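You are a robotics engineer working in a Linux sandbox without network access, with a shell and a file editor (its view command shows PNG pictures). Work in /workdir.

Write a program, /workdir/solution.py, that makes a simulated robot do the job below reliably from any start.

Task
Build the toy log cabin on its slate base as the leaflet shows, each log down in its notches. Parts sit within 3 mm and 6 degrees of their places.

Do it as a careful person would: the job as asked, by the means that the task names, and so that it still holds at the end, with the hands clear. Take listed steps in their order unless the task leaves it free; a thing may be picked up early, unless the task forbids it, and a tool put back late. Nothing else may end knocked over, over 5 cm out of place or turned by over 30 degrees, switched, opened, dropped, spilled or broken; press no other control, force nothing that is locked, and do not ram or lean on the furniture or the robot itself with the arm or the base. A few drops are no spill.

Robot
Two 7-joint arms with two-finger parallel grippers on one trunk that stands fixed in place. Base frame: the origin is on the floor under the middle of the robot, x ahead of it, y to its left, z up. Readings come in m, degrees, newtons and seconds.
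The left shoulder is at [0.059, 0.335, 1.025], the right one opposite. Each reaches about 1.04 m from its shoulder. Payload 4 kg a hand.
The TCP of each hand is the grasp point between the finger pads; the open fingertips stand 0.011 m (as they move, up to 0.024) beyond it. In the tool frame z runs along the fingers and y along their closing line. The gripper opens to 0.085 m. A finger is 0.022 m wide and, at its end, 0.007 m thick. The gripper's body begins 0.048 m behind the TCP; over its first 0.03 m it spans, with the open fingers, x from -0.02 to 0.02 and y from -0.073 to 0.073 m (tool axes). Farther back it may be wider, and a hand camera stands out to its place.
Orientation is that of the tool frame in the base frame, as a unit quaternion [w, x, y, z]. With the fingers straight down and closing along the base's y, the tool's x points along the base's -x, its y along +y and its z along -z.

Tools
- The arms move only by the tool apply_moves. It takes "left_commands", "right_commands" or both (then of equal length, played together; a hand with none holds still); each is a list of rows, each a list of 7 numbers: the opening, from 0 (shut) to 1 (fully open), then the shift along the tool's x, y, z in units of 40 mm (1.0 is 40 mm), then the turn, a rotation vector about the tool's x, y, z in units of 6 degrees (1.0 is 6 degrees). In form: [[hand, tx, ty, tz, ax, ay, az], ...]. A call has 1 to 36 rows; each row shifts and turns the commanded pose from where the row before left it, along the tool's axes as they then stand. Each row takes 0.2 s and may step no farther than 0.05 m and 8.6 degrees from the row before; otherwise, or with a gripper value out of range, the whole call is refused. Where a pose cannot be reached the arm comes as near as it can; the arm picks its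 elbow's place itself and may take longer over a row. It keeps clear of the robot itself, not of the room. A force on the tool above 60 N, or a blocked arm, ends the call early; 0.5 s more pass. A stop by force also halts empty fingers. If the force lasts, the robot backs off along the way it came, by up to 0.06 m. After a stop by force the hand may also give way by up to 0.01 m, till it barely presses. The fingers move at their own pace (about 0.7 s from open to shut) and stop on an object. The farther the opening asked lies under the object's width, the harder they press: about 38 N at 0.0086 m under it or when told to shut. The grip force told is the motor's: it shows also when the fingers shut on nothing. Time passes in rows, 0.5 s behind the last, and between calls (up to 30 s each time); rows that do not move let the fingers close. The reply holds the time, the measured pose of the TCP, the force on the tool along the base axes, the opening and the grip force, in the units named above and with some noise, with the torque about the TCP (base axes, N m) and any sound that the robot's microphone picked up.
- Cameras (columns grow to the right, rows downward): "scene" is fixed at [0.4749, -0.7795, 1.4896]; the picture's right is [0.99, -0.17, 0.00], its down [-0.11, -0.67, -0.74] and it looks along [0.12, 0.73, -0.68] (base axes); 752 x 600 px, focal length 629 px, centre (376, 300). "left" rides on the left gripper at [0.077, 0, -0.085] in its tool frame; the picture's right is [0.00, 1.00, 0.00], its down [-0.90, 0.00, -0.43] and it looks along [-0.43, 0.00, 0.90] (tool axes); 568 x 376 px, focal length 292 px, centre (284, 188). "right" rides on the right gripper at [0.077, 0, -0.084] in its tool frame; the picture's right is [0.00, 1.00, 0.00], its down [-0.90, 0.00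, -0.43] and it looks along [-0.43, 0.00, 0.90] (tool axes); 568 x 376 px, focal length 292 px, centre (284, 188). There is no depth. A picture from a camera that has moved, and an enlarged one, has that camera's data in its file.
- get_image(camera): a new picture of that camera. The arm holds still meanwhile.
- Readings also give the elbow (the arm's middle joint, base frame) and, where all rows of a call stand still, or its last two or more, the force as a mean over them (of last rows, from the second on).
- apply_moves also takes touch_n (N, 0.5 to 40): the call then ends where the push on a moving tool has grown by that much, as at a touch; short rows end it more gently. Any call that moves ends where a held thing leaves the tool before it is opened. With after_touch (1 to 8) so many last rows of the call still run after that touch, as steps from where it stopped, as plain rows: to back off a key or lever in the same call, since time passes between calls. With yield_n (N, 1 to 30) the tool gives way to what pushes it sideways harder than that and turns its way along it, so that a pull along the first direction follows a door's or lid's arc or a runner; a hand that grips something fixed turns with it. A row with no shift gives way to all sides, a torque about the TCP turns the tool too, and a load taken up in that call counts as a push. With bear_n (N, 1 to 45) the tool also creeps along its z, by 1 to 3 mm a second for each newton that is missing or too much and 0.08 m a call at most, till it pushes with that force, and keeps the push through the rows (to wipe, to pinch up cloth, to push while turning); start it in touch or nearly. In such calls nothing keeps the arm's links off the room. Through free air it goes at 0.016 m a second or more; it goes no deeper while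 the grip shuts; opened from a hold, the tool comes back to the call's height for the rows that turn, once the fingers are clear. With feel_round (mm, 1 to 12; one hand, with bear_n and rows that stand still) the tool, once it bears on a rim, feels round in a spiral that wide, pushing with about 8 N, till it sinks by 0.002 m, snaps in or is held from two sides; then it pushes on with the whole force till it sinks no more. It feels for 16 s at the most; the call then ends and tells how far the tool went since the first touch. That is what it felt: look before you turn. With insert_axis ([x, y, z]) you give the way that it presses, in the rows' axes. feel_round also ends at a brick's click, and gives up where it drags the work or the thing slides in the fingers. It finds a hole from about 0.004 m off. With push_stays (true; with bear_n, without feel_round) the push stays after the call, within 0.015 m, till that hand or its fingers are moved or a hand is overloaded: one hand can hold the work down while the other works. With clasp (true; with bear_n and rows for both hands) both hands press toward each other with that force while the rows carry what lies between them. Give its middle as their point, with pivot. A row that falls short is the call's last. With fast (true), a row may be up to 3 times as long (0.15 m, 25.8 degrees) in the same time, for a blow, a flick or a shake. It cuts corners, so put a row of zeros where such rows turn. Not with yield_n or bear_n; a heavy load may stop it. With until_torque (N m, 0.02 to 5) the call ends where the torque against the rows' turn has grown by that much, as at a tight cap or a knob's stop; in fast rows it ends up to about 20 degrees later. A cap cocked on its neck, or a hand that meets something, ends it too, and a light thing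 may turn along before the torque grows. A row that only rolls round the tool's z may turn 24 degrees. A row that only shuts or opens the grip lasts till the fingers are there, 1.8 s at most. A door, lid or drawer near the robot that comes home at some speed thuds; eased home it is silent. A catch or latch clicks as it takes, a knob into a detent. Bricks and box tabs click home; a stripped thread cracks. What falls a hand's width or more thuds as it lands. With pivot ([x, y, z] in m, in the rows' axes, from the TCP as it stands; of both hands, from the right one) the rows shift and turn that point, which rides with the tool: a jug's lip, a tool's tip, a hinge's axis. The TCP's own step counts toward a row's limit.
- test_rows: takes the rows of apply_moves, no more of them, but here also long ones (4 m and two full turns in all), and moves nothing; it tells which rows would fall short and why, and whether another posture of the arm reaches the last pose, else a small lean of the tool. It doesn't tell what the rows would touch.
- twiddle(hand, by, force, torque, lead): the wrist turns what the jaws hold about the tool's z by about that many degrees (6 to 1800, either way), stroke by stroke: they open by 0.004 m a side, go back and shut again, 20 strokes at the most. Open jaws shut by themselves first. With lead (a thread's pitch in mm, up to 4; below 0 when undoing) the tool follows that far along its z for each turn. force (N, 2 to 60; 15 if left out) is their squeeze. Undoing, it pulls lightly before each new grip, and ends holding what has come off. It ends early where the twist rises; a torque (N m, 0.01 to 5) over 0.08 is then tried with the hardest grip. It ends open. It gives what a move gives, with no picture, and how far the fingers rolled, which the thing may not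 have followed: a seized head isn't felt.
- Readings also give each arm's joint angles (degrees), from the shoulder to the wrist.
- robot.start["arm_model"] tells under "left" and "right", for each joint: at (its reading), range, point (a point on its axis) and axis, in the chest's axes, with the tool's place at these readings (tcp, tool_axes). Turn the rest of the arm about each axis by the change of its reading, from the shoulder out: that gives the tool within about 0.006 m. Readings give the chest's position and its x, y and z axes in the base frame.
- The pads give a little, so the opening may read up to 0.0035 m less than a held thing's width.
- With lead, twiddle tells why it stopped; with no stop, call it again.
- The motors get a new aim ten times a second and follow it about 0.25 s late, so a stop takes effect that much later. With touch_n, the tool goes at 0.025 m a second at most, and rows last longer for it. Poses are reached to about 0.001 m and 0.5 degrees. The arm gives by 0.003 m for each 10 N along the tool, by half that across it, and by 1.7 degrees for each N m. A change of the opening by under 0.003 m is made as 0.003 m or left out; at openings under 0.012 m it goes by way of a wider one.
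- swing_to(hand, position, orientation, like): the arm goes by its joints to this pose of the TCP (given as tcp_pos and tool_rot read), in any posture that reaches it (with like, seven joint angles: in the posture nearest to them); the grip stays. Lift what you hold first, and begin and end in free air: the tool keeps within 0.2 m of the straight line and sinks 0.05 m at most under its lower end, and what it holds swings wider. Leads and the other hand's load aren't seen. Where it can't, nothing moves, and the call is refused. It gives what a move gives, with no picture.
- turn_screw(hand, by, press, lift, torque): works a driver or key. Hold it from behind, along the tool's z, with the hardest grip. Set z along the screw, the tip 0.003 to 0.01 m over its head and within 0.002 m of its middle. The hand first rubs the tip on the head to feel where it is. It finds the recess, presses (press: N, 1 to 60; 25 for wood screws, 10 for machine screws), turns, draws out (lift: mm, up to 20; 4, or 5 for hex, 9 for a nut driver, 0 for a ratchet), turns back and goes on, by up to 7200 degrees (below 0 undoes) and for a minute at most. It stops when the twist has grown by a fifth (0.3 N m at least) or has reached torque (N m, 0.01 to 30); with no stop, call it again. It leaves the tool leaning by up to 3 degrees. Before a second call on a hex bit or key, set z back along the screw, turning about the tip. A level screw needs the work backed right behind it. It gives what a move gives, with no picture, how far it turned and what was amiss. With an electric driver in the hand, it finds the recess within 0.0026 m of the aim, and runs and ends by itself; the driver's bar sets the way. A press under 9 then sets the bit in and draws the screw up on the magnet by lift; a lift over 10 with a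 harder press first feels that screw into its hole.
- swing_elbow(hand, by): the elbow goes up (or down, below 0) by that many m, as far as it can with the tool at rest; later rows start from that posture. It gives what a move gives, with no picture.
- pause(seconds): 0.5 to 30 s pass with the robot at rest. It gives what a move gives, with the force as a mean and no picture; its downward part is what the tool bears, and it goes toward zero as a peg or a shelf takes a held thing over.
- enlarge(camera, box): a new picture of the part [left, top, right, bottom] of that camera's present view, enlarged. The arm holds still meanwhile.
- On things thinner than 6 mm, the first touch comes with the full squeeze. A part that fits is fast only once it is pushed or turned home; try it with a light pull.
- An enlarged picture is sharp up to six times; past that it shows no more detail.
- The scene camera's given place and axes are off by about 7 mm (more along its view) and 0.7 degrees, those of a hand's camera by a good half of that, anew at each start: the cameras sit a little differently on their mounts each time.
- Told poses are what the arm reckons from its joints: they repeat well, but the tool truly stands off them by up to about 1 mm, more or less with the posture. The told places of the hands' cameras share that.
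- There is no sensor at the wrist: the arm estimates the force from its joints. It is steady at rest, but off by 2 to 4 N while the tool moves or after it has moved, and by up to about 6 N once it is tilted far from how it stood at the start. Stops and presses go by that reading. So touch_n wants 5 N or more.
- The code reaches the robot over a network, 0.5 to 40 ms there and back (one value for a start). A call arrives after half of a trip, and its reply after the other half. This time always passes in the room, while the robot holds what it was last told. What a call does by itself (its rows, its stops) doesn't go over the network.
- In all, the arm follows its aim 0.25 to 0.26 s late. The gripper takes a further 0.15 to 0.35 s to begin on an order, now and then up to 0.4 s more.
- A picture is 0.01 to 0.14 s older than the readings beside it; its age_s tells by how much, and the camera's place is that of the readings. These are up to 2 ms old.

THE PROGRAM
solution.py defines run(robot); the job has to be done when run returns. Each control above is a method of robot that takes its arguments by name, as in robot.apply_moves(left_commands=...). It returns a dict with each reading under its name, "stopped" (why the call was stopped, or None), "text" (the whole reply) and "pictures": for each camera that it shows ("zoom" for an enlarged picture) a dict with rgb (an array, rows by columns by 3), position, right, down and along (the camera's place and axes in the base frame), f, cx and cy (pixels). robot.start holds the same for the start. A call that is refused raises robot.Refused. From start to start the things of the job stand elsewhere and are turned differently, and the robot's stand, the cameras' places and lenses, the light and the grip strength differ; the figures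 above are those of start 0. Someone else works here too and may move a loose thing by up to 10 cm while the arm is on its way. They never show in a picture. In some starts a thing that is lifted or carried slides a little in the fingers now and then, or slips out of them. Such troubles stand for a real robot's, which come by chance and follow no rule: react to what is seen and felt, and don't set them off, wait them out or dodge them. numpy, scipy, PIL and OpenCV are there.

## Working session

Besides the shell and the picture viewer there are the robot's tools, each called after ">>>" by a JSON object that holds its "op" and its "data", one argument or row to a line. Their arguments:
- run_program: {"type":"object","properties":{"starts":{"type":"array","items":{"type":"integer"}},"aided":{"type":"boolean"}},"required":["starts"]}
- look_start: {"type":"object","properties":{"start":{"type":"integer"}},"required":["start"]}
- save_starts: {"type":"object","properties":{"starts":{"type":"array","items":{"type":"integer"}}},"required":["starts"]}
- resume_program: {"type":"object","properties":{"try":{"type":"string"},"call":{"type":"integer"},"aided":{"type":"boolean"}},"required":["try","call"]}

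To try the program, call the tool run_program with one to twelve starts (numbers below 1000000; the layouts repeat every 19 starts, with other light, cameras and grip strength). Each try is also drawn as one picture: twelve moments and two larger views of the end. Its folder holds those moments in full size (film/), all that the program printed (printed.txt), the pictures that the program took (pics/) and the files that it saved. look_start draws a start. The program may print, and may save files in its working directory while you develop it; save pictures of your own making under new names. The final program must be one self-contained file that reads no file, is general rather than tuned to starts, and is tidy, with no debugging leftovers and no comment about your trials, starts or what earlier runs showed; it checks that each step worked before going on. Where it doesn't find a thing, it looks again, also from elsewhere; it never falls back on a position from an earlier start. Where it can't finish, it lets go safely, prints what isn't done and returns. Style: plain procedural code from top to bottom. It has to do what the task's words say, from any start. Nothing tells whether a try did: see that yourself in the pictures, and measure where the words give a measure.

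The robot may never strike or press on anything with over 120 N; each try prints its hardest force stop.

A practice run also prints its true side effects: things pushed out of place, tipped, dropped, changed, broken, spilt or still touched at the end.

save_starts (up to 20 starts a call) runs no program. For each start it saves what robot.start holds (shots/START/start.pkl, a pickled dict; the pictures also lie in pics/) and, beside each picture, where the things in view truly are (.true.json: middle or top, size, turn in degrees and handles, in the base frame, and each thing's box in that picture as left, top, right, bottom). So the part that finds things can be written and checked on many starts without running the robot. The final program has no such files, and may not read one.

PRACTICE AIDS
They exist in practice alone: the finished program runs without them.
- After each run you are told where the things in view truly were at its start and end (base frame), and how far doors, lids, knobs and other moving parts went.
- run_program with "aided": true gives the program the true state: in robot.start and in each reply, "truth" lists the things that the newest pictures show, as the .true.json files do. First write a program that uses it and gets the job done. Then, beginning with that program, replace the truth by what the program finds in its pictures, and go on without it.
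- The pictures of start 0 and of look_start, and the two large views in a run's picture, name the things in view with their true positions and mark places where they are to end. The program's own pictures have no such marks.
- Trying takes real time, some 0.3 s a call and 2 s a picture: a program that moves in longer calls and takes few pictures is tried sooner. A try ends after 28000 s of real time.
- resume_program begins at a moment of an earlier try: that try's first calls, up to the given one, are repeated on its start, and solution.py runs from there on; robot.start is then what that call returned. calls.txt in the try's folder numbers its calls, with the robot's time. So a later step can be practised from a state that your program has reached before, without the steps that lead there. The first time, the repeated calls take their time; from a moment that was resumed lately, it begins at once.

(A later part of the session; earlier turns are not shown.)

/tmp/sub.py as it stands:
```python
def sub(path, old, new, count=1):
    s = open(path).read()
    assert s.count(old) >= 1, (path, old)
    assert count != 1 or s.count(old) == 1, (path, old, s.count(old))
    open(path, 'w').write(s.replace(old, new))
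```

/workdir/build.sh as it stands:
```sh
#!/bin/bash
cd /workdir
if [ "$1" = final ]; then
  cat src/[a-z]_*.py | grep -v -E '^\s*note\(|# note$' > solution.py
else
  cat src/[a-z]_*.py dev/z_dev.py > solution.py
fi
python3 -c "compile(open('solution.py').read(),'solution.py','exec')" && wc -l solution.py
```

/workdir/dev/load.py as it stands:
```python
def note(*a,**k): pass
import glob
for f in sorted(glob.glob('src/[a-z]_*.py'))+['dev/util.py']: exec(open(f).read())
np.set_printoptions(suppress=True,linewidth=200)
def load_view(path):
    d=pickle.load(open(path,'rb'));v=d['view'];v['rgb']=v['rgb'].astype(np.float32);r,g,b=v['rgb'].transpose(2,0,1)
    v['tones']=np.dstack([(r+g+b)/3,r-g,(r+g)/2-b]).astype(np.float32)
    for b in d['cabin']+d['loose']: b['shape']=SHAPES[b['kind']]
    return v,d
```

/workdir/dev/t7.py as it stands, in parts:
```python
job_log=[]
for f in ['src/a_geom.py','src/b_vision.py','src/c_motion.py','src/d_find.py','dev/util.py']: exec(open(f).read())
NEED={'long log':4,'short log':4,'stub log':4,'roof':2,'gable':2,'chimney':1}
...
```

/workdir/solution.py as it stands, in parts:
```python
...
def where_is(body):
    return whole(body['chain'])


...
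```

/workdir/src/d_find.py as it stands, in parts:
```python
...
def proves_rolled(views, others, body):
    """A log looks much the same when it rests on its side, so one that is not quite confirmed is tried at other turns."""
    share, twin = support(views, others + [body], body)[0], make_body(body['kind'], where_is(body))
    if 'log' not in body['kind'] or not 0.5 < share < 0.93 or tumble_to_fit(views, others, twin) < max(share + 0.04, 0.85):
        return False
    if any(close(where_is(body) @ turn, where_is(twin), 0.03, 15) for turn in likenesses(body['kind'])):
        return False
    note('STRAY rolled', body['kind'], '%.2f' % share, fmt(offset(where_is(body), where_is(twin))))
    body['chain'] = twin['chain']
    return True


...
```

```bash
cd /workdir; grep -v '~' runs/037_start11/notes.txt | head -24 | cut -c1-200; python3 dev/t25.py 037_start11
```

```text
 565 PLAN top back long log left 50.6 [5.6 5.6 6. ] [  0.67   0.32   0.78   0.     0.   -93.32] [  0.67   0.32   0.78   0.     0.   -93.32] ASIDE 
 586 pre 0.96 tool [-1.1 0.9 0.1 -0.0 -0.0 0.0] part [0.0 0.0 0.1 -0.0 -0.0 0.0] #1
 591 grip 0.0182 [-0.2, -0.6, -0.7] [-0.6 0.5 0.3 -0.3 -0.2 0.1] 
 596 ASIDE long log [749.3 271.4 751.5 -0.2 -0.1 -179.6] 
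 601 aside 0.03 
 643 short [-3.1 -0.8 2.0 0.4 0.1 0.4] [-72.7, 19.8, -74.0, 103.7, 21.6, 56.8, -7.9] 
 654 STRAY rolled long log 0.88 [-0.1 0.1 0.0 19.1 0.5 -0.1] 
 654 survey {} 0.7393 
 654 PLAN top back long log left 2.4 [4.4 3.8 6. ] [ 0.75  0.27  0.77 10.42 -5.09  0.76] [  0.79   0.06   0.83  14.75  -8.74 -85.79]  
 667 pre 0.86 tool [-0.0 -0.3 -0.9 0.1 0.0 0.1] part [0.2 0.2 0.3 -8.1 -0.1 -0.1] #2
 672 grip 0.0267 [-0.1, -1.0, -0.5] [0.0 -0.1 0.2 -0.1 -0.5 -0.1] 
 677 load 1 0.81 0.88 tool [0.1 -0.6 -1.4 0.1 -0.1 0.1] grip [0.1 -0.0 0.0 -5.7 0.4 0.0] #3
 679 ready [-0.2  0.2 10.2] [12.4, 77.6, -57.5, 16.8, 51.9, 81.4, 58.5] 
 680 touch [0.5 0.4 2.7] [-0.3, -0.8, 0.7] 
 684 press [0.3 0.7 2.5] [-1.7, -0.7, 7.1] 
 686 press [-0.1  1.2  2.3] [-1.9, -0.4, 10.3] 
 688 press [-0.2  1.9  1.5] [-1.3, -0.4, 13.2] 
 689 press [ 0.6  2.5 -0.2] [-1.4, 0.1, 13.7] 
 690 held [-0.9 -2.2 0.3 0.3 0.2 0.1] [0.9, -0.2, 1.8] 
 690 seated 0.83 [-0.6 -1.7 0.5 0.1 -0.0 0.4] [0.9, -0.2, 1.8] #4
 692 centre 0.83 [-0.9 -0.8 0.5 0.1 -0.0 0.4] [1.6, -0.9, 2.1] #5
 694 centre 0.87 [-0.2 0.3 0.5 0.1 -0.0 0.4] [1.4, -0.7, 3.5] #6
 698 seat top back long log [-0.5 -0.5 0.3 -0.0 0.1 0.2] worst 0.32 
 698 confirm 0.87 #7
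long 2 slid 1 seated [0.47, 1.2] steps [1 0 1] final mean [-0.1 -0.2  0.1] rms [0.38, 0.36, 0.22] max 0.8 | true [0.1 0.  0. ] [0.56, 0.4, 0.0] max 0.9
gable 2 slid 0 seated [0.07, 0.85] steps [1 1] final mean [-0.2  0.3  0.1] rms [0.22, 0.36, 0.07] max 0.6 | true [-0.1 -0.4 -0.5] [0.38, 0.45, 0.5] max 0.9
chimney 1 slid 0 seated [1.2, 0.6] steps [0 0 1] final mean [0.5 0.2 0. ] rms [0.5, 0.2, 0.0] max 0.5 | true [ 0.9  0.6 -0.1] [0.9, 0.6, 0.1] max 1.1
back roof 1 slid 0 seated [2.2, 0.3] steps [1] final mean [-0.3 -0.3  0.3] rms [0.3, 0.3, 0.3] max 0.5 | true [ 0.  -0.7  0.2] [0.0, 0.7, 0.2] max 0.7
front roof 1 slid 0 seated [2.3, 0.9] steps [1] final mean [ 0.  -0.7  0. ] rms [0.0, 0.7, 0.0] max 0.7 | true [ 0.6 -0.8 -0.6] [0.6, 0.8, 0.6] max 1.2
check 037_start11 991 lower back long log [-0.4  2.9 -0.1  0.  -0.1  1.7] 0.93 30
```

```bash
cd /workdir; python3 - <<'E'
exec(open('dev/load.py').read())
d=pickle.load(open('runs/037_start11/v002.pkl','rb'))
print([(t['name'],t['centre'],t['yaw'],t['tilt']) for t in d['truth'] if 'long' in t['name'] and t['centre'][1]>0.2])
E
grep -h "STRAY rolled" runs/0[23]*/notes.txt /dev/null | cut -c1-120; grep -l "STRAY rolled" runs/0[23]*/notes.txt | tr '\n' ' '
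```

```text
[('long log', [0.754, 0.346, 0.752], -3.0, 0), ('long log', [0.75, 0.272, 0.752], 0.0, 180)]
 135 STRAY rolled stub log 0.11 [-17.1 0.3 3.0 -57.1 0.9 0.2] 
 142 STRAY rolled long log 0.80 [0.1 0.1 -0.1 135.1 -0.1 0.2] 
 496 STRAY rolled long log 0.85 [-0.0 -0.0 0.3 44.4 0.2 -0.1] 
 439 STRAY rolled long log 0.87 [-0.0 0.2 0.0 134.4 0.0 0.0] 
 113 STRAY rolled stub log 0.87 [-0.1 -0.4 1.1 29.7 0.6 0.0] 
 162 STRAY rolled stub log 0.80 [0.0 -0.0 0.0 -38.3 0.0 0.0] 
 457 STRAY rolled short log 0.83 [-0.1 0.1 -0.1 45.8 -0.1 -0.1] 
 654 STRAY rolled long log 0.88 [-0.1 0.1 0.0 19.1 0.5 -0.1] 
runs/022_start3/notes.txt runs/028_start51/notes.txt runs/028_start53/notes.txt runs/028_start58/notes.txt runs/031_start8/notes.txt runs/036_start13/notes.txt runs/037_start11/notes.txt 
```

View /workdir/runs/037_start11/v002.jpg

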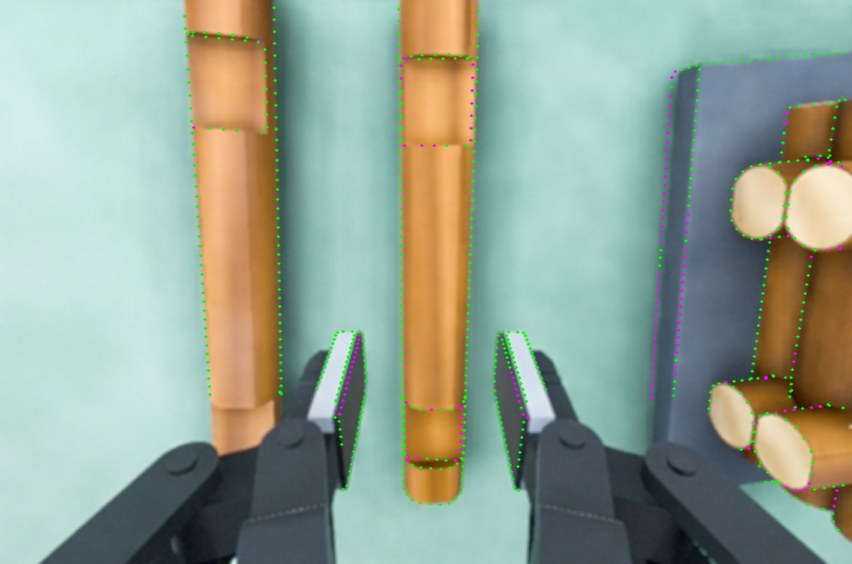

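```bash
cd /workdir; python3 - <<'E'
exec(open('dev/sub.py').read())
sub('src/d_find.py', "where_is(twin), 0.03, 15)", "where_is(twin), 0.03, 24)")
E
./build.sh final; python3 -m pyflakes solution.py 2>&1 | head; awk 'length>130' solution.py | wc -l; awk '{ if (length>m) m=length } END {print m}' solution.py; grep -n -i -E "note|truth|debug|trial|start [0-9]|open\(" solution.py; python3 - <<'E'
import ast,re
s=open('/workdir/solution.py').read(); t=ast.parse(s)
names=[n.name for n in t.body if isinstance(n,ast.FunctionDef)]+[x.id for n in t.body if isinstance(n,ast.Assign) for tg in n.targets for x in ast.walk(tg) if isinstance(x,ast.Name)]
print('unused', [n for n in names if len(re.findall(r'\b'+n+r'\b',s))<2])
for f in [n for n in ast.walk(t) if isinstance(n,ast.FunctionDef)]:
    st={x.id for x in ast.walk(f) if isinstance(x,ast.Name) and isinstance(x.ctx,ast.Store)}|{a.arg for a in f.args.args}
    ld={x.id for x in ast.walk(f) if isinstance(x,ast.Name) and isinstance(x.ctx,ast.Load)}
    if st-ld-{'_'}: print(f.name, st-ld-{'_'})
E
```

```text
1590 solution.py
python3.13: No module named pyflakes
2
133
824:        trial = Rotation.from_rotvec(random.normal(0, 0.2 * size, places.shape)) * Rotation.from_quat(turns)
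826:        gain = scores(spots, trial) - score
827:        places[gain > 0], turns[gain > 0], score = spots[gain > 0], trial.as_quat()[gain > 0], score + np.maximum(gain, 0)
unused ['run']
```

```bash
cd /workdir; cp -r src src_v26; ./build.sh
```

```text
1696 solution.py
```

>>> {"op": "run_program", "data": {
  "starts": [62,63,64,65,66,67,68,69,70,71,72,73],
  "aided": true
}}

```text
start 62: the program ran to its end; ended at 774 s after 324 calls; force stops 0; side effects: none; picture: runs/038_start62/film.png
truly, at the start (base frame, m): slate base middle [0.71, 0.056, 0.754], turned -93.0 degrees; long log middle [0.861, 0.434, 0.752], turned 18.0 degrees; stub log middle [0.542, 0.169, 0.752], turned -100.0 degrees; stub log middle [0.57, 0.084, 0.752], turned -84.0 degrees; short log middle [0.559, 0.343, 0.752], turned -97.0 degrees; short log middle [0.618, 0.296, 0.752], turned -89.0 degrees; long log middle [0.77, 0.337, 0.752], turned 3.0 degrees; stub log middle [0.555, -0.019, 0.752], turned -98.0 degrees; stub log middle [0.557, -0.118, 0.752], turned -92.0 degrees; short log middle [0.537, -0.245, 0.752], turned -97.0 degrees; short log middle [0.603, -0.256, 0.752], turned -98.0 degrees; long log middle [0.768, 0.275, 0.752], turned -4.0 degrees; long log middle [0.765, 0.224, 0.752], turned -1.0 degrees; gable middle [0.835, -0.138, 0.768], turned 5.0 degrees; gable middle [0.731, -0.204, 0.768], turned 0.0 degrees; chimney middle [0.547, -0.406, 0.811], turned -8.0 degrees
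truly, at the end (base frame, m): slate base middle [0.71, 0.056, 0.754], turned -93.0 degrees; long log middle [0.861, 0.434, 0.752], turned 18.0 degrees; stub log middle [0.542, 0.169, 0.752], turned -100.0 degrees; stub log middle [0.57, 0.084, 0.752], turned -84.0 degrees; short log middle [0.559, 0.343, 0.752], turned -97.0 degrees; short log middle [0.618, 0.296, 0.752], turned -89.0 degrees; long log middle [0.77, 0.337, 0.752], turned 3.0 degrees; stub log middle [0.555, -0.019, 0.752], turned -98.0 degrees; stub log middle [0.557, -0.118, 0.752], turned -92.0 degrees; short log middle [0.537, -0.245, 0.752], turned -97.0 degrees; short log middle [0.603, -0.256, 0.752], turned -98.0 degrees; long log middle [0.78, 0.24, 0.752], turned 0.0 degrees; long log middle [0.664, 0.48, 0.752], turned -59.0 degrees; gable middle [0.835, -0.138, 0.768], turned 5.0 degrees; gable middle [0.731, -0.204, 0.768], turned 0.0 degrees; chimney middle [0.547, -0.406, 0.811], turned -8.0 degrees
Not built in: lower back long log, lower left stub log, lower right stub log, lower left short log, lower right short log, upper back long log, upper left stub log, upper right stub log, upper left short log, upper right short log, top back long log, top front long log, left gable, right gable, stone chimney, back roof, front roof

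start 63: the program ran to its end; ended at 566 s after 310 calls; force stops 0; side effects: none; picture: runs/038_start63/film.png
truly, at the start (base frame, m): slate base middle [0.717, 0.035, 0.754], turned -101.0 degrees; long log middle [0.734, 0.455, 0.752], turned -4.0 degrees; stub log middle [0.559, 0.196, 0.752], turned -76.0 degrees; stub log middle [0.539, 0.069, 0.752], turned -86.0 degrees; short log middle [0.557, 0.338, 0.752], turned -87.0 degrees; short log middle [0.629, 0.311, 0.752], turned -84.0 degrees; long log middle [0.807, 0.339, 0.752], turned -2.0 degrees; stub log middle [0.551, -0.018, 0.752], turned -66.0 degrees; stub log middle [0.551, -0.118, 0.752], turned -82.0 degrees; short log middle [0.55, -0.258, 0.752], turned -79.0 degrees; short log middle [0.615, -0.265, 0.752], turned -91.0 degrees; long log middle [0.785, 0.281, 0.752], turned -2.0 degrees; long log middle [0.78, 0.227, 0.752], turned -3.0 degrees; gable middle [0.717, -0.154, 0.768], turned 3.0 degrees; gable middle [0.754, -0.202, 0.768], turned 1.0 degrees; chimney middle [0.576, -0.39, 0.811], turned 4.0 degrees
truly, at the end (base frame, m): slate base middle [0.717, 0.035, 0.754], turned -101.0 degrees; long log middle [0.676, 0.058, 0.816], turned -101.0 degrees; short log middle [0.733, 0.114, 0.804], turned -11.0 degrees; short log middle [0.733, 0.114, 0.78], turned -11.0 degrees; long log middle [0.764, 0.041, 0.816], turned -101.0 degrees; stub log middle [0.663, -0.005, 0.768], turned -102.0 degrees; stub log middle [0.663, -0.005, 0.792], turned -101.0 degrees; short log middle [0.707, -0.013, 0.78], turned -12.0 degrees; short log middle [0.707, -0.014, 0.804], turned -11.0 degrees; long log middle [0.764, 0.041, 0.792], turned -101.0 degrees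; long log middle [0.764, 0.041, 0.768], turned -101.0 degrees; gable middle [0.733, 0.114, 0.844], turned -11.0 degrees; gable middle [0.707, -0.014, 0.844], turned -11.0 degrees; chimney middle [0.7, -0.051, 0.827], turned -101.0 degrees; roof panel middle [0.759, 0.042, 0.861], turned -101.0 degrees; roof panel middle [0.682, 0.058, 0.86], turned -101.0 degrees
The cabin is built, and all parts were seen in their places.

start 64: the program ran to its end; ended at 722 s after 384 calls; force stops 0; side effects: none; picture: runs/038_start64/film.png
truly, at the start (base frame, m): slate base middle [0.763, 0.029, 0.754], turned -71.0 degrees; long log middle [0.773, 0.439, 0.752], turned -8.0 degrees; stub log middle [0.553, 0.173, 0.752], turned -88.0 degrees; stub log middle [0.587, 0.073, 0.752], turned -104.0 degrees; short log middle [0.547, 0.377, 0.752], turned -83.0 degrees; short log middle [0.621, 0.375, 0.752], turned -90.0 degrees; long log middle [0.782, 0.37, 0.752], turned 7.0 degrees; stub log middle [0.551, -0.03, 0.752], turned -107.0 degrees; stub log middle [0.585, -0.13, 0.752], turned -61.0 degrees; short log middle [0.561, -0.267, 0.752], turned -86.0 degrees; short log middle [0.615, -0.275, 0.752], turned -89.0 degrees; long log middle [0.771, 0.29, 0.752], turned -6.0 degrees; long log middle [0.771, 0.223, 0.752], turned -3.0 degrees; gable middle [0.755, -0.164, 0.768], turned -8.0 degrees; gable middle [0.731, -0.228, 0.768], turned -4.0 degrees; chimney middle [0.572, -0.411, 0.811], turned 16.0 degrees
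truly, at the end (base frame, m): slate base middle [0.763, 0.029, 0.754], turned -71.0 degrees; long log middle [0.716, 0.029, 0.816], turned -70.0 degrees; stub log middle [0.694, 0.09, 0.792], turned -70.0 degrees; stub log middle [0.694, 0.09, 0.768], turned -70.0 degrees; short log middle [0.736, 0.105, 0.804], turned -160.0 degrees; short log middle [0.737, 0.105, 0.78], turned -161.0 degrees; long log middle [0.801, 0.058, 0.816], turned -70.0 degrees; stub log middle [0.737, -0.032, 0.792], turned -71.0 degrees; stub log middle [0.737, -0.032, 0.768], turned -71.0 degrees; short log middle [0.78, -0.018, 0.804], turned -161.0 degrees; short log middle [0.779, -0.017, 0.78], turned -161.0 degrees; long log middle [0.801, 0.059, 0.792], turned -71.0 degrees; gable middle [0.737, 0.105, 0.844], turned 19.0 degrees; gable middle [0.78, -0.017, 0.844], turned 19.0 degrees; chimney middle [0.792, -0.054, 0.827], turned -71.0 degrees; roof panel middle [0.721, 0.031, 0.861], turned -71.0 degrees
The cabin is built, and all parts were seen in their places.

start 65: the program ran to its end; ended at 583 s after 321 calls; force stops 0; side effects: none; picture: runs/038_start65/film.png
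truly, at the start (base frame, m): slate base middle [0.721, 0.052, 0.754], turned -96.0 degrees; long log middle [0.75, 0.452, 0.752], turned -16.0 degrees; stub log middle [0.552, 0.182, 0.752], turned -100.0 degrees; stub log middle [0.563, 0.062, 0.752], turned -74.0 degrees; short log middle [0.548, 0.316, 0.752], turned -92.0 degrees; short log middle [0.609, 0.308, 0.752], turned -91.0 degrees; long log middle [0.844, 0.355, 0.752], turned -8.0 degrees; stub log middle [0.572, -0.032, 0.752], turned -97.0 degrees; stub log middle [0.542, -0.114, 0.752], turned -96.0 degrees; short log middle [0.564, -0.261, 0.752], turned -87.0 degrees; short log middle [0.615, -0.265, 0.752], turned -91.0 degrees; long log middle [0.78, 0.294, 0.752], turned -1.0 degrees; long log middle [0.743, 0.223, 0.752], turned 0.0 degrees; gable middle [0.763, -0.147, 0.768], turned 11.0 degrees; gable middle [0.728, -0.218, 0.768], turned 7.0 degrees; chimney middle [0.57, -0.424, 0.811], turned 18.0 degrees
truly, at the end (base frame, m): slate base middle [0.721, 0.052, 0.754], turned -96.0 degrees; long log middle [0.678, 0.071, 0.816], turned -97.0 degrees; stub log middle [0.685, 0.137, 0.768], turned -96.0 degrees; stub log middle [0.671, 0.008, 0.768], turned -96.0 degrees; short log middle [0.729, 0.13, 0.804], turned -7.0 degrees; short log middle [0.729, 0.131, 0.78], turned -7.0 degrees; long log middle [0.767, 0.061, 0.816], turned -97.0 degrees; stub log middle [0.684, 0.136, 0.792], turned -97.0 degrees; stub log middle [0.671, 0.007, 0.792], turned -96.0 degrees; short log middle [0.715, 0.002, 0.804], turned -6.0 degrees; short log middle [0.715, 0.002, 0.78], turned -7.0 degrees; long log middle [0.767, 0.061, 0.792], turned -96.0 degrees; long log middle [0.767, 0.062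, 0.768], turned -96.0 degrees; gable middle [0.716, 0.003, 0.844], turned -7.0 degrees; gable middle [0.73, 0.131, 0.844], turned -7.0 degrees; chimney middle [0.712, -0.036, 0.827], turned -96.0 degrees
The cabin is built, and all parts were seen in their places.

start 66: the program ran to its end; ended at 660 s after 357 calls; force stops 0; side effects: none; picture: runs/038_start66/film.png
truly, at the start (base frame, m): slate base middle [0.703, 0.011, 0.754], turned -94.0 degrees; long log middle [0.798, 0.438, 0.752], turned -14.0 degrees; stub log middle [0.529, 0.17, 0.752], turned -92.0 degrees; stub log middle [0.551, 0.06, 0.752], turned -92.0 degrees; short log middle [0.54, 0.314, 0.752], turned -95.0 degrees; short log middle [0.609, 0.263, 0.752], turned -90.0 degrees; long log middle [0.747, 0.362, 0.752], turned -3.0 degrees; stub log middle [0.553, -0.035, 0.752], turned -92.0 degrees; stub log middle [0.562, -0.119, 0.752], turned -91.0 degrees; short log middle [0.535, -0.256, 0.752], turned -96.0 degrees; short log middle [0.616, -0.262, 0.752], turned -82.0 degrees; long log middle [0.785, 0.296, 0.752], turned 5.0 degrees; long log middle [0.759, 0.2, 0.752], turned -5.0 degrees; gable middle [0.753, -0.163, 0.768], turned -2.0 degrees; gable middle [0.737, -0.222, 0.768], turned -4.0 degrees; chimney middle [0.607, -0.409, 0.811], turned 22.0 degrees
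truly, at the end (base frame, m): slate base middle [0.703, 0.011, 0.754], turned -94.0 degrees; long log middle [0.659, 0.029, 0.816], turned -95.0 degrees; stub log middle [0.654, -0.035, 0.768], turned -94.0 degrees; short log middle [0.709, 0.091, 0.804], turned 175.0 degrees; short log middle [0.709, 0.091, 0.78], turned -4.0 degrees; long log middle [0.749, 0.022, 0.816], turned -95.0 degrees; stub log middle [0.654, -0.035, 0.792], turned -95.0 degrees; short log middle [0.699, -0.039, 0.804], turned 175.0 degrees; short log middle [0.699, -0.038, 0.78], turned -4.0 degrees; long log middle [0.749, 0.023, 0.792], turned -95.0 degrees; long log middle [0.749, 0.023, 0.768], turned -94.0 degrees; gable middle [0.709, 0.09, 0.844], turned -5.0 degrees; gable middle [0.7, -0.038, 0.844], turned -5.0 degrees; chimney middle [0.696, -0.077, 0.827], turned -95.0 degrees; roof panel middle [0.665, 0.029, 0.861], turned -94.0 degrees; roof panel middle [0.744, 0.023, 0.861], turned -94.0 degrees
The cabin is built, and all parts were seen in their places.

start 67: the program ran to its end; ended at 751 s after 401 calls; force stops 0; side effects: none; picture: runs/038_start67/film.png
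truly, at the start (base frame, m): slate base middle [0.723, 0.042, 0.754], turned -74.0 degrees; long log middle [0.84, 0.429, 0.752], turned -14.0 degrees; stub log middle [0.559, 0.17, 0.752], turned -83.0 degrees; stub log middle [0.539, 0.068, 0.752], turned -75.0 degrees; short log middle [0.552, 0.311, 0.752], turned -96.0 degrees; short log middle [0.634, 0.354, 0.752], turned -87.0 degrees; long log middle [0.78, 0.344, 0.752], turned 5.0 degrees; stub log middle [0.549, -0.014, 0.752], turned -89.0 degrees; stub log middle [0.53, -0.116, 0.752], turned -100.0 degrees; short log middle [0.557, -0.257, 0.752], turned -84.0 degrees; short log middle [0.617, -0.299, 0.752], turned -90.0 degrees; long log middle [0.767, 0.284, 0.752], turned -1.0 degrees; long log middle [0.765, 0.224, 0.752], turned -1.0 degrees; gable middle [0.753, -0.169, 0.768], turned 4.0 degrees; gable middle [0.763, -0.226, 0.768], turned -1.0 degrees; chimney middle [0.552, -0.426, 0.811], turned 8.0 degrees
truly, at the end (base frame, m): slate base middle [0.723, 0.042, 0.754], turned -74.0 degrees; long log middle [0.676, 0.044, 0.816], turned -74.0 degrees; stub log middle [0.658, 0.107, 0.768], turned -74.0 degrees; stub log middle [0.659, 0.107, 0.792], turned -74.0 degrees; short log middle [0.702, 0.119, 0.78], turned -164.0 degrees; short log middle [0.702, 0.119, 0.804], turned -164.0 degrees; long log middle [0.762, 0.069, 0.816], turned -74.0 degrees; short log middle [0.736, -0.006, 0.804], turned -164.0 degrees; short log middle [0.737, -0.006, 0.78], turned -164.0 degrees; long log middle [0.763, 0.069, 0.792], turned -74.0 degrees; long log middle [0.763, 0.068, 0.768], turned -74.0 degrees; gable middle [0.702, 0.119, 0.844], turned 15.0 degrees; gable middle [0.736, -0.006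, 0.844], turned 15.0 degrees; chimney middle [0.747, -0.042, 0.827], turned -74.0 degrees; roof panel middle [0.681, 0.046, 0.86], turned -75.0 degrees; roof panel middle [0.757, 0.067, 0.861], turned -75.0 degrees
The cabin is built, and all parts were seen in their places.

start 68: the program ran to its end; ended at 655 s after 357 calls; force stops 0; side effects: none; picture: runs/038_start68/film.png
truly, at the start (base frame, m): slate base middle [0.748, 0.04, 0.754], turned -85.0 degrees; long log middle [0.756, 0.422, 0.752], turned -11.0 degrees; stub log middle [0.527, 0.185, 0.752], turned -88.0 degrees; stub log middle [0.532, 0.063, 0.752], turned -97.0 degrees; short log middle [0.551, 0.377, 0.752], turned -99.0 degrees; short log middle [0.612, 0.332, 0.752], turned -92.0 degrees; long log middle [0.754, 0.346, 0.752], turned -4.0 degrees; stub log middle [0.533, -0.026, 0.752], turned -95.0 degrees; stub log middle [0.53, -0.132, 0.752], turned -93.0 degrees; short log middle [0.551, -0.264, 0.752], turned -104.0 degrees; short log middle [0.616, -0.262, 0.752], turned -93.0 degrees; long log middle [0.757, 0.283, 0.752], turned -2.0 degrees; long log middle [0.752, 0.227, 0.752], turned 6.0 degrees; gable middle [0.755, -0.158, 0.768], turned 5.0 degrees; gable middle [0.735, -0.235, 0.768], turned 0.0 degrees; chimney middle [0.585, -0.399, 0.811], turned 30.0 degrees
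truly, at the end (base frame, m): slate base middle [0.748, 0.04, 0.754], turned -85.0 degrees; long log middle [0.702, 0.05, 0.816], turned -85.0 degrees; stub log middle [0.696, 0.115, 0.768], turned -85.0 degrees; short log middle [0.741, 0.119, 0.804], turned -174.0 degrees; short log middle [0.741, 0.119, 0.78], turned -175.0 degrees; long log middle [0.792, 0.059, 0.816], turned -85.0 degrees; stub log middle [0.708, -0.014, 0.768], turned -85.0 degrees; stub log middle [0.708, -0.014, 0.792], turned -85.0 degrees; short log middle [0.752, -0.01, 0.78], turned -175.0 degrees; short log middle [0.752, -0.01, 0.804], turned 5.0 degrees; long log middle [0.792, 0.059, 0.792], turned -85.0 degrees; long log middle [0.791, 0.058, 0.768], turned -85.0 degrees; gable middle [0.74, 0.119, 0.844], turned 5.0 degrees; gable middle [0.753, -0.01, 0.844], turned 5.0 degrees; chimney middle [0.756, -0.048, 0.827], turned -85.0 degrees; roof panel middle [0.786, 0.057, 0.861], turned -85.0 degrees
The cabin is built, and all parts were seen in their places.

start 69: the program ran to its end; ended at 637 s after 341 calls; force stops 0; side effects: none; picture: runs/038_start69/film.png
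truly, at the start (base frame, m): slate base middle [0.758, 0.036, 0.754], turned -106.0 degrees; long log middle [0.765, 0.401, 0.752], turned -5.0 degrees; stub log middle [0.545, 0.175, 0.752], turned -111.0 degrees; stub log middle [0.563, 0.076, 0.752], turned -105.0 degrees; short log middle [0.568, 0.341, 0.752], turned -91.0 degrees; short log middle [0.615, 0.347, 0.752], turned -89.0 degrees; long log middle [0.765, 0.348, 0.752], turned 2.0 degrees; stub log middle [0.547, -0.013, 0.752], turned -71.0 degrees; stub log middle [0.54, -0.113, 0.752], turned -91.0 degrees; short log middle [0.542, -0.263, 0.752], turned -85.0 degrees; short log middle [0.614, -0.304, 0.752], turned -85.0 degrees; long log middle [0.751, 0.271, 0.752], turned 0.0 degrees; long log middle [0.749, 0.221, 0.752], turned 3.0 degrees; gable middle [0.735, -0.174, 0.768], turned -2.0 degrees; gable middle [0.773, -0.236, 0.768], turned -1.0 degrees; chimney middle [0.608, -0.439, 0.811], turned -9.0 degrees
truly, at the end (base frame, m): slate base middle [0.758, 0.036, 0.754], turned -106.0 degrees; long log middle [0.805, 0.038, 0.816], turned -106.0 degrees; short log middle [0.78, 0.112, 0.804], turned -16.0 degrees; short log middle [0.78, 0.112, 0.78], turned -16.0 degrees; long log middle [0.719, 0.062, 0.816], turned 74.0 degrees; stub log middle [0.701, 0.0, 0.768], turned -106.0 degrees; stub log middle [0.701, 0.0, 0.792], turned -106.0 degrees; short log middle [0.744, -0.013, 0.804], turned -16.0 degrees; short log middle [0.744, -0.013, 0.78], turned -16.0 degrees; long log middle [0.805, 0.038, 0.792], turned 74.0 degrees; long log middle [0.805, 0.038, 0.768], turned 74.0 degrees; gable middle [0.779, 0.112, 0.844], turned -16.0 degrees; gable middle [0.744, -0.012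, 0.844], turned -16.0 degrees; chimney middle [0.735, -0.049, 0.827], turned -106.0 degrees; roof panel middle [0.723, 0.06, 0.86], turned -106.0 degrees; roof panel middle [0.799, 0.039, 0.861], turned -106.0 degrees
The cabin is built, and all parts were seen in their places.

start 70: the program ran to its end; ended at 578 s after 314 calls; force stops 0; side effects: none; picture: runs/038_start70/film.png
truly, at the start (base frame, m): slate base middle [0.701, 0.048, 0.754], turned -94.0 degrees; long log middle [0.853, 0.428, 0.752], turned 4.0 degrees; stub log middle [0.54, 0.161, 0.752], turned -82.0 degrees; stub log middle [0.532, 0.072, 0.752], turned -95.0 degrees; short log middle [0.546, 0.326, 0.752], turned -101.0 degrees; short log middle [0.616, 0.358, 0.752], turned -94.0 degrees; long log middle [0.79, 0.34, 0.752], turned -2.0 degrees; stub log middle [0.567, -0.018, 0.752], turned -94.0 degrees; stub log middle [0.56, -0.167, 0.752], turned -90.0 degrees; short log middle [0.53, -0.31, 0.752], turned -88.0 degrees; short log middle [0.62, -0.253, 0.752], turned -85.0 degrees; long log middle [0.762, 0.279, 0.752], turned 4.0 degrees; long log middle [0.777, 0.22, 0.752], turned -2.0 degrees; gable middle [0.776, -0.151, 0.768], turned 3.0 degrees; gable middle [0.775, -0.229, 0.768], turned 6.0 degrees; chimney middle [0.603, -0.417, 0.811], turned -34.0 degrees
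truly, at the end (base frame, m): slate base middle [0.701, 0.048, 0.754], turned -94.0 degrees; long log middle [0.657, 0.066, 0.816], turned -93.0 degrees; short log middle [0.706, 0.128, 0.78], turned 177.0 degrees; short log middle [0.706, 0.128, 0.804], turned 177.0 degrees; long log middle [0.748, 0.061, 0.816], turned -93.0 degrees; stub log middle [0.654, 0.001, 0.768], turned -94.0 degrees; stub log middle [0.654, 0.001, 0.792], turned -94.0 degrees; short log middle [0.699, -0.001, 0.804], turned -3.0 degrees; short log middle [0.699, -0.002, 0.78], turned -4.0 degrees; long log middle [0.747, 0.061, 0.792], turned -93.0 degrees; long log middle [0.747, 0.061, 0.768], turned -93.0 degrees; gable middle [0.707, 0.128, 0.844], turned -3.0 degrees; gable middle [0.698, -0.003, 0.844], turned -3.0 degrees; chimney middle [0.696, -0.04, 0.827], turned -94.0 degrees; roof panel middle [0.663, 0.066, 0.861], turned -94.0 degrees; roof panel middle [0.742, 0.061, 0.861], turned -94.0 degrees
The cabin is built, and all parts were seen in their places.

start 71: the program ran to its end; ended at 1309 s after 659 calls; force stops 0; side effects: none; picture: runs/038_start71/film.png
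truly, at the start (base frame, m): slate base middle [0.703, 0.057, 0.754], turned -89.0 degrees; long log middle [0.808, 0.428, 0.752], turned -17.0 degrees; stub log middle [0.538, 0.2, 0.752], turned -91.0 degrees; stub log middle [0.532, 0.103, 0.752], turned -98.0 degrees; short log middle [0.534, 0.365, 0.752], turned -85.0 degrees; short log middle [0.589, 0.32, 0.752], turned -88.0 degrees; long log middle [0.779, 0.35, 0.752], turned -4.0 degrees; stub log middle [0.557, 0.001, 0.752], turned -102.0 degrees; stub log middle [0.573, -0.085, 0.752], turned -98.0 degrees; short log middle [0.537, -0.259, 0.752], turned -81.0 degrees; short log middle [0.617, -0.287, 0.752], turned -72.0 degrees; long log middle [0.749, 0.286, 0.752], turned -9.0 degrees; long log middle [0.765, 0.224, 0.752], turned -1.0 degrees; gable middle [0.702, -0.131, 0.768], turned 17.0 degrees; gable middle [0.761, -0.204, 0.768], turned -5.0 degrees; chimney middle [0.532, -0.419, 0.811], turned 4.0 degrees
truly, at the end (base frame, m): slate base middle [0.703, 0.057, 0.754], turned -89.0 degrees; long log middle [0.658, 0.071, 0.816], turned -89.0 degrees; stub log middle [0.658, 0.135, 0.792], turned -88.0 degrees; stub log middle [0.658, 0.136, 0.768], turned -89.0 degrees; short log middle [0.702, 0.136, 0.804], turned 1.0 degrees; short log middle [0.702, 0.137, 0.78], turned 1.0 degrees; long log middle [0.749, 0.072, 0.792], turned -89.0 degrees; stub log middle [0.659, 0.006, 0.768], turned -90.0 degrees; stub log middle [0.659, 0.007, 0.792], turned -90.0 degrees; short log middle [0.704, 0.007, 0.804], turned 0.0 degrees; short log middle [0.704, 0.007, 0.78], turned 0.0 degrees; long log middle [0.748, 0.072, 0.768], turned -89.0 degrees; long log middle [0.748, 0.072,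 0.816], turned -89.0 degrees; gable middle [0.702, -0.131, 0.768], turned 17.0 degrees; gable middle [0.761, -0.204, 0.768], turned -5.0 degrees; chimney middle [0.532, -0.419, 0.811], turned 4.0 degrees
Not built in: left gable, right gable, stone chimney, back roof, front roof

start 72: the program ran to its end; ended at 695 s after 361 calls; force stops 0; side effects: none; picture: runs/038_start72/film.png
truly, at the start (base frame, m): slate base middle [0.757, 0.009, 0.754], turned -88.0 degrees; long log middle [0.766, 0.423, 0.752], turned -6.0 degrees; stub log middle [0.539, 0.159, 0.752], turned -95.0 degrees; stub log middle [0.605, 0.11, 0.752], turned -91.0 degrees; short log middle [0.562, 0.376, 0.752], turned -86.0 degrees; short log middle [0.627, 0.316, 0.752], turned -89.0 degrees; long log middle [0.768, 0.356, 0.752], turned 9.0 degrees; stub log middle [0.61, 0.0, 0.752], turned -115.0 degrees; stub log middle [0.574, -0.095, 0.752], turned -104.0 degrees; short log middle [0.547, -0.25, 0.752], turned -90.0 degrees; short log middle [0.607, -0.281, 0.752], turned -80.0 degrees; long log middle [0.781, 0.283, 0.752], turned 4.0 degrees; long log middle [0.732, 0.197, 0.752], turned -8.0 degrees; gable middle [0.749, -0.157, 0.768], turned 1.0 degrees; gable middle [0.784, -0.229, 0.768], turned 1.0 degrees; chimney middle [0.592, -0.434, 0.811], turned 33.0 degrees
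truly, at the end (base frame, m): slate base middle [0.757, 0.009, 0.754], turned -88.0 degrees; long log middle [0.712, 0.023, 0.816], turned -88.0 degrees; stub log middle [0.71, 0.087, 0.792], turned -88.0 degrees; stub log middle [0.71, 0.088, 0.768], turned -88.0 degrees; short log middle [0.755, 0.09, 0.804], turned 2.0 degrees; short log middle [0.756, 0.089, 0.78], turned -178.0 degrees; long log middle [0.802, 0.026, 0.816], turned -88.0 degrees; short log middle [0.76, -0.04, 0.804], turned -178.0 degrees; short log middle [0.759, -0.04, 0.78], turned 1.0 degrees; long log middle [0.802, 0.026, 0.768], turned -88.0 degrees; long log middle [0.802, 0.026, 0.792], turned -88.0 degrees; gable middle [0.756, 0.09, 0.844], turned 2.0 degrees; gable middle [0.759, -0.04, 0.844], turned 2.0 degrees; chimney middle [0.76, -0.078, 0.827], turned -88.0 degrees; roof panel middle [0.718, 0.023, 0.86], turned -88.0 degrees; roof panel middle [0.797, 0.025, 0.861], turned -88.0 degrees
The cabin is built, and all parts were seen in their places.

start 73: the program ran to its end; ended at 728 s after 396 calls; force stops 0; side effects: none; picture: runs/038_start73/film.png
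truly, at the start (base frame, m): slate base middle [0.703, 0.009, 0.754], turned -95.0 degrees; long log middle [0.836, 0.446, 0.752], turned 19.0 degrees; stub log middle [0.589, 0.2, 0.752], turned -65.0 degrees; stub log middle [0.562, 0.097, 0.752], turned -97.0 degrees; short log middle [0.533, 0.329, 0.752], turned -91.0 degrees; short log middle [0.6, 0.357, 0.752], turned -102.0 degrees; long log middle [0.747, 0.342, 0.752], turned 0.0 degrees; stub log middle [0.529, -0.009, 0.752], turned -77.0 degrees; stub log middle [0.548, -0.14, 0.752], turned -86.0 degrees; short log middle [0.556, -0.311, 0.752], turned -98.0 degrees; short log middle [0.622, -0.283, 0.752], turned -90.0 degrees; long log middle [0.753, 0.288, 0.752], turned -1.0 degrees; long log middle [0.73, 0.207, 0.752], turned 7.0 degrees; gable middle [0.75, -0.163, 0.768], turned 0.0 degrees; gable middle [0.751, -0.218, 0.768], turned -4.0 degrees; chimney middle [0.59, -0.445, 0.811], turned -17.0 degrees
truly, at the end (base frame, m): slate base middle [0.703, 0.009, 0.754], turned -95.0 degrees; long log middle [0.659, 0.027, 0.816], turned -94.0 degrees; short log middle [0.709, 0.088, 0.804], turned -4.0 degrees; short log middle [0.709, 0.088, 0.78], turned 176.0 degrees; long log middle [0.749, 0.02, 0.816], turned -94.0 degrees; stub log middle [0.654, -0.037, 0.792], turned -95.0 degrees; short log middle [0.699, -0.041, 0.804], turned 175.0 degrees; short log middle [0.699, -0.041, 0.78], turned -5.0 degrees; long log middle [0.749, 0.02, 0.792], turned -95.0 degrees; long log middle [0.749, 0.02, 0.768], turned -94.0 degrees; gable middle [0.709, 0.089, 0.844], turned -5.0 degrees; gable middle [0.699, -0.041, 0.844], turned -5.0 degrees; chimney middle [0.696, -0.078, 0.827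], turned -95.0 degrees; roof panel middle [0.664, 0.027, 0.861], turned -94.0 degrees; roof panel middle [0.743, 0.02, 0.861], turned -94.0 degrees
The cabin is built, and all parts were seen in their places.
```

```bash
cd /workdir; grep -v '~' runs/038_start62/notes.txt | head -60 | cut -c1-190; echo; dev/brief.sh 038_start71 | cut -c1-170 | head -70
```

```text
   0 survey {} 0.7398 
   0 leaflet [952.1 40.6 739.8 0.0 0.0 3.0] [710.2 70.3 755.8 0.0 -0.0 -92.5] 
   0 mounts [5.8 1.9 -2.4 -0.2 0.2 0.2] [1.5 6.5 -8.4 0.0 0.0 0.1] 
  64 PLAN lower back long log left 2.5 [6. 5. 6.] [ 0.76  0.22  0.77 10.16  7.75 -1.65] [  0.75   0.07   0.79   7.47 -10.37 -93.2 ]  
  87 pre 0.93 tool [-0.3 -0.4 0.2 -0.0 0.0 0.0] part [-0.3 0.0 -0.3 0.0 -0.0 -0.0] #1
  93 grip 0.0267 [-0.8, 0.5, 1.6] [0.1 -0.4 -0.3 0.1 -0.0 0.1] 
  96 short [-37.9 2.3 -12.9 1.3 -4.4 -23.8] [175.2, -80.0, 95.3, 46.5, 80.2, 83.0, 27.6] 
 103 ASIDE long log [663.5 480.1 751.5 0.2 -0.2 -60.3] 
 107 aside 0.0393 
 158 survey {} 0.7398 
 158 PLAN lower back long log left 2.6 [6. 5. 6.] [ 0.76  0.27  0.77 10.52  7.26 -4.38] [  0.75   0.07   0.79   7.47 -10.37 -93.21]  
 175 pre 0.93 tool [-0.1 0.0 0.1 0.1 0.0 0.0] part [0.1 -0.1 -0.6 -0.0 0.0 -0.0] #2
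 182 grip 0.0264 [0.0, -1.4, 0.0] [0.8 0.0 0.4 0.1 -0.0 0.4] 
 186 short [-30.7 0.0 -10.8 0.8 -2.8 -13.3] [175.4, -81.6, 91.6, 45.8, 82.7, 83.6, 38.8] 
 194 ASIDE long log [780.6 240.3 751.5 0.1 -0.0 -179.9] 
 198 aside 0.0396 
 238 short [-0.6 -1.6 -2.8 -0.0 -0.2 0.3] [-72.0, 19.4, -73.7, 102.8, 21.6, 57.9, -8.1] 
 249 survey {} 0.7398 
 249 PLAN lower back long log left 2.5 [6. 5. 6.] [ 0.78  0.24  0.77 10.07  7.93 -0.53] [  0.75   0.07   0.79   7.48 -10.37 -93.19]  
 268 pre 0.96 tool [-0.3 -0.4 -0.1 0.0 0.0 0.0] part [0.1 -0.1 -0.2 0.0 0.0 0.0] #3
 275 grip 0.0267 [-1.3, 1.2, 0.0] [0.0 -0.3 0.4 -0.2 0.1 -0.1] 
 278 stopped stopped in row 10 (left hand): the held thing left the tool; the commanded pose is now the measured one 
 278 LOST 0.0 
 318 short [-2.8 -1.5 -0.8 -0.3 -0.1 0.4] [-73.8, 21.9, -78.3, 103.4, 25.8, 58.6, -12.3] 
 329 survey {'long log': 1} 0.7399 
 363 short [-0.9 -2.7 1.1 -1.2 -0.3 -0.2] [175.3, -79.8, 92.2, 90.6, 121.1, 104.6, -80.7] 
 364 short [-0.8 -2.9 1.2 -0.9 -0.1 -0.2] [175.3, -79.8, 92.3, 90.6, 121.3, 104.6, -80.8] 
 365 short [-0.8 -2.9 1.2 -0.9 -0.2 -0.3] [175.3, -79.8, 92.3, 90.6, 121.3, 104.6, -80.8] 
 368 STRAY long log [ 0.97  0.97  0.95  0.97  0.95  0.96 -0.42] 0.92 [748.5 187.1 767.4 -17.7 -4.1 -30.6] #4
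 368 PLAN lower back long log left 2.2 [6. 5. 6.] [  0.74   0.19   0.79  12.11 -16.03 -29.59] [  0.75   0.07   0.79   7.47 -10.37 -93.2 ]  
 373 short [0.2 0.8 0.9 -1.1 0.2 -0.3] [155.5, -90.0, 71.7, 67.2, 92.3, 86.6, -12.7] 
 374 pre 0.96 tool [0.6 0.3 -0.4 0.1 0.1 -0.0] part [-0.1 0.0 -0.1 -0.8 -0.1 0.0] #5
 380 grip 0.0267 [-0.9, 0.1, 1.1] [0.5 -0.6 0.1 0.1 -0.1 0.5] 
 383 short [-11.2 0.6 -7.7 0.9 0.8 -6.0] [175.0, -81.2, 93.1, 47.2, 79.0, 80.0, 45.6] 
 391 ASIDE long log [780.0 239.9 751.7 0.2 0.3 -0.1] 
 395 aside 0.0393 
 435 short [-2.4 -1.6 -2.2 -0.3 -0.4 0.5] [-73.7, 22.4, -79.0, 103.0, 26.5, 59.5, -13.2] 
 446 survey {} 0.7398 
 446 PLAN lower back long log left 2.5 [6. 5. 6.] [ 0.78  0.24  0.77  9.7   8.21 -0.43] [  0.75   0.07   0.79   7.47 -10.37 -93.19]  
 464 pre 0.97 tool [-0.2 -0.4 -0.0 0.0 0.0 -0.0] part [-0.0 0.1 -0.5 -0.0 -0.0 -0.1] #6
 470 grip 0.0267 [0.8, -1.0, -2.3] [-1.0 -0.0 -0.3 0.0 -0.4 0.2] 
 473 short [-45.0 1.3 -12.8 1.3 -5.2 -25.6] [175.3, -81.6, 91.2, 45.7, 84.8, 85.8, 26.2] 
 481 ASIDE long log [779.7 240.0 752.3 -0.4 0.0 0.2] 
 485 aside 0.0393 
 503 short [2.2 0.8 2.5 -0.3 -0.5 0.8] [-5.5, 28.7, -52.8, 97.8, 49.5, 54.0, -67.6] 
 509 short [-3.0 1.0 -1.1 -0.4 -0.4 0.7] [-31.5, 46.7, -56.1, 70.6, 48.2, 58.4, -25.4] 
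 517 short [3.2 -2.2 2.4 -0.3 0.1 0.8] [9.7, 46.1, -32.5, 81.5, 41.3, 33.2, -118.7] 
 528 short [-3.7 -2.6 -3.3 -0.2 -0.4 0.7] [-74.6, 23.1, -80.8, 103.1, 27.4, 60.1, -14.3] 
 539 survey {} 0.7397 
 539 PLAN lower back long log left 2.5 [6. 5. 6.] [ 0.77  0.24  0.77  9.91  7.65 -0.09] [  0.75   0.07   0.79   7.48 -10.37 -93.18]  
 561 pre 0.93 tool [-0.3 -0.2 0.2 0.0 0.0 -0.0] part [-0.1 0.1 -0.2 0.0 -0.0 -0.0] #7
 566 grip 0.0267 [0.0, -0.9, -1.8] [0.5 -0.3 0.6 -0.1 -0.3 -0.4] 
 570 short [-43.7 0.1 -12.7 1.4 -4.6 -25.1] [175.4, -80.2, 95.6, 45.2, 80.2, 83.4, 27.3] 
 577 ASIDE long log [781.3 240.1 751.6 0.2 -0.1 -0.1] 
 581 aside 0.0396 
 599 short [2.9 -0.1 1.2 -0.4 -0.5 0.7] [-5.6, 28.9, -53.3, 97.5, 49.8, 54.6, -67.8] 
 602 short [-0.7 2.8 1.6 -0.4 -0.5 0.7] [0.6, 49.6, -49.1, 60.2, 53.3, 66.3, -47.4] 
 607 short [-3.1 -0.3 -1.5 -0.4 -0.4 0.6] [-31.5, 46.7, -56.2, 70.7, 48.2, 58.4, -25.5] 
 614 short [1.8 -3.2 1.3 -0.4 0.2 0.6] [9.8, 46.1, -32.6, 81.4, 41.4, 33.5, -118.8] 
 626 short [-4.2 -2.4 -1.7 -0.1 -0.4 0.8] [-74.6, 23.6, -81.0, 103.3, 27.9, 60.1, -14.8] 

== 038_start71
64 PLAN lower back long log left
      94 AGAIN
      98 AGAIN
     100 AGAIN
     109 ASIDE long log [601.6 479.5 750.7 0.1 -0.4 -60.2]
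     163 survey {} 0.74
163 PLAN lower back long log left
     194 ASIDE long log [717.7 270.7 751.7 -0.1 0.3 150.5]
     250 survey {} 0.74
396 PLAN upper back long log left
     423 ASIDE long log [750.8 300.0 752.2 0.4 -0.0 120.0]
     480 survey {} 0.7398
480 PLAN upper back long log left
     508 ASIDE long log [750.5 299.5 753.2 -0.1 -0.0 120.0]
     565 survey {} 0.7399
721 PLAN top back long log left
     750 ASIDE long log [690.5 331.0 751.6 0.3 0.2 -90.0]
     808 survey {} 0.7399
     922 survey {} 0.7399
     987 survey {} 0.74
    1052 survey {} 0.74
    1113 survey {} 0.7401
    1172 survey {} 0.7399
    1233 survey {} 0.74
    1294 survey {} 0.74
    1309 END cpu 149
```

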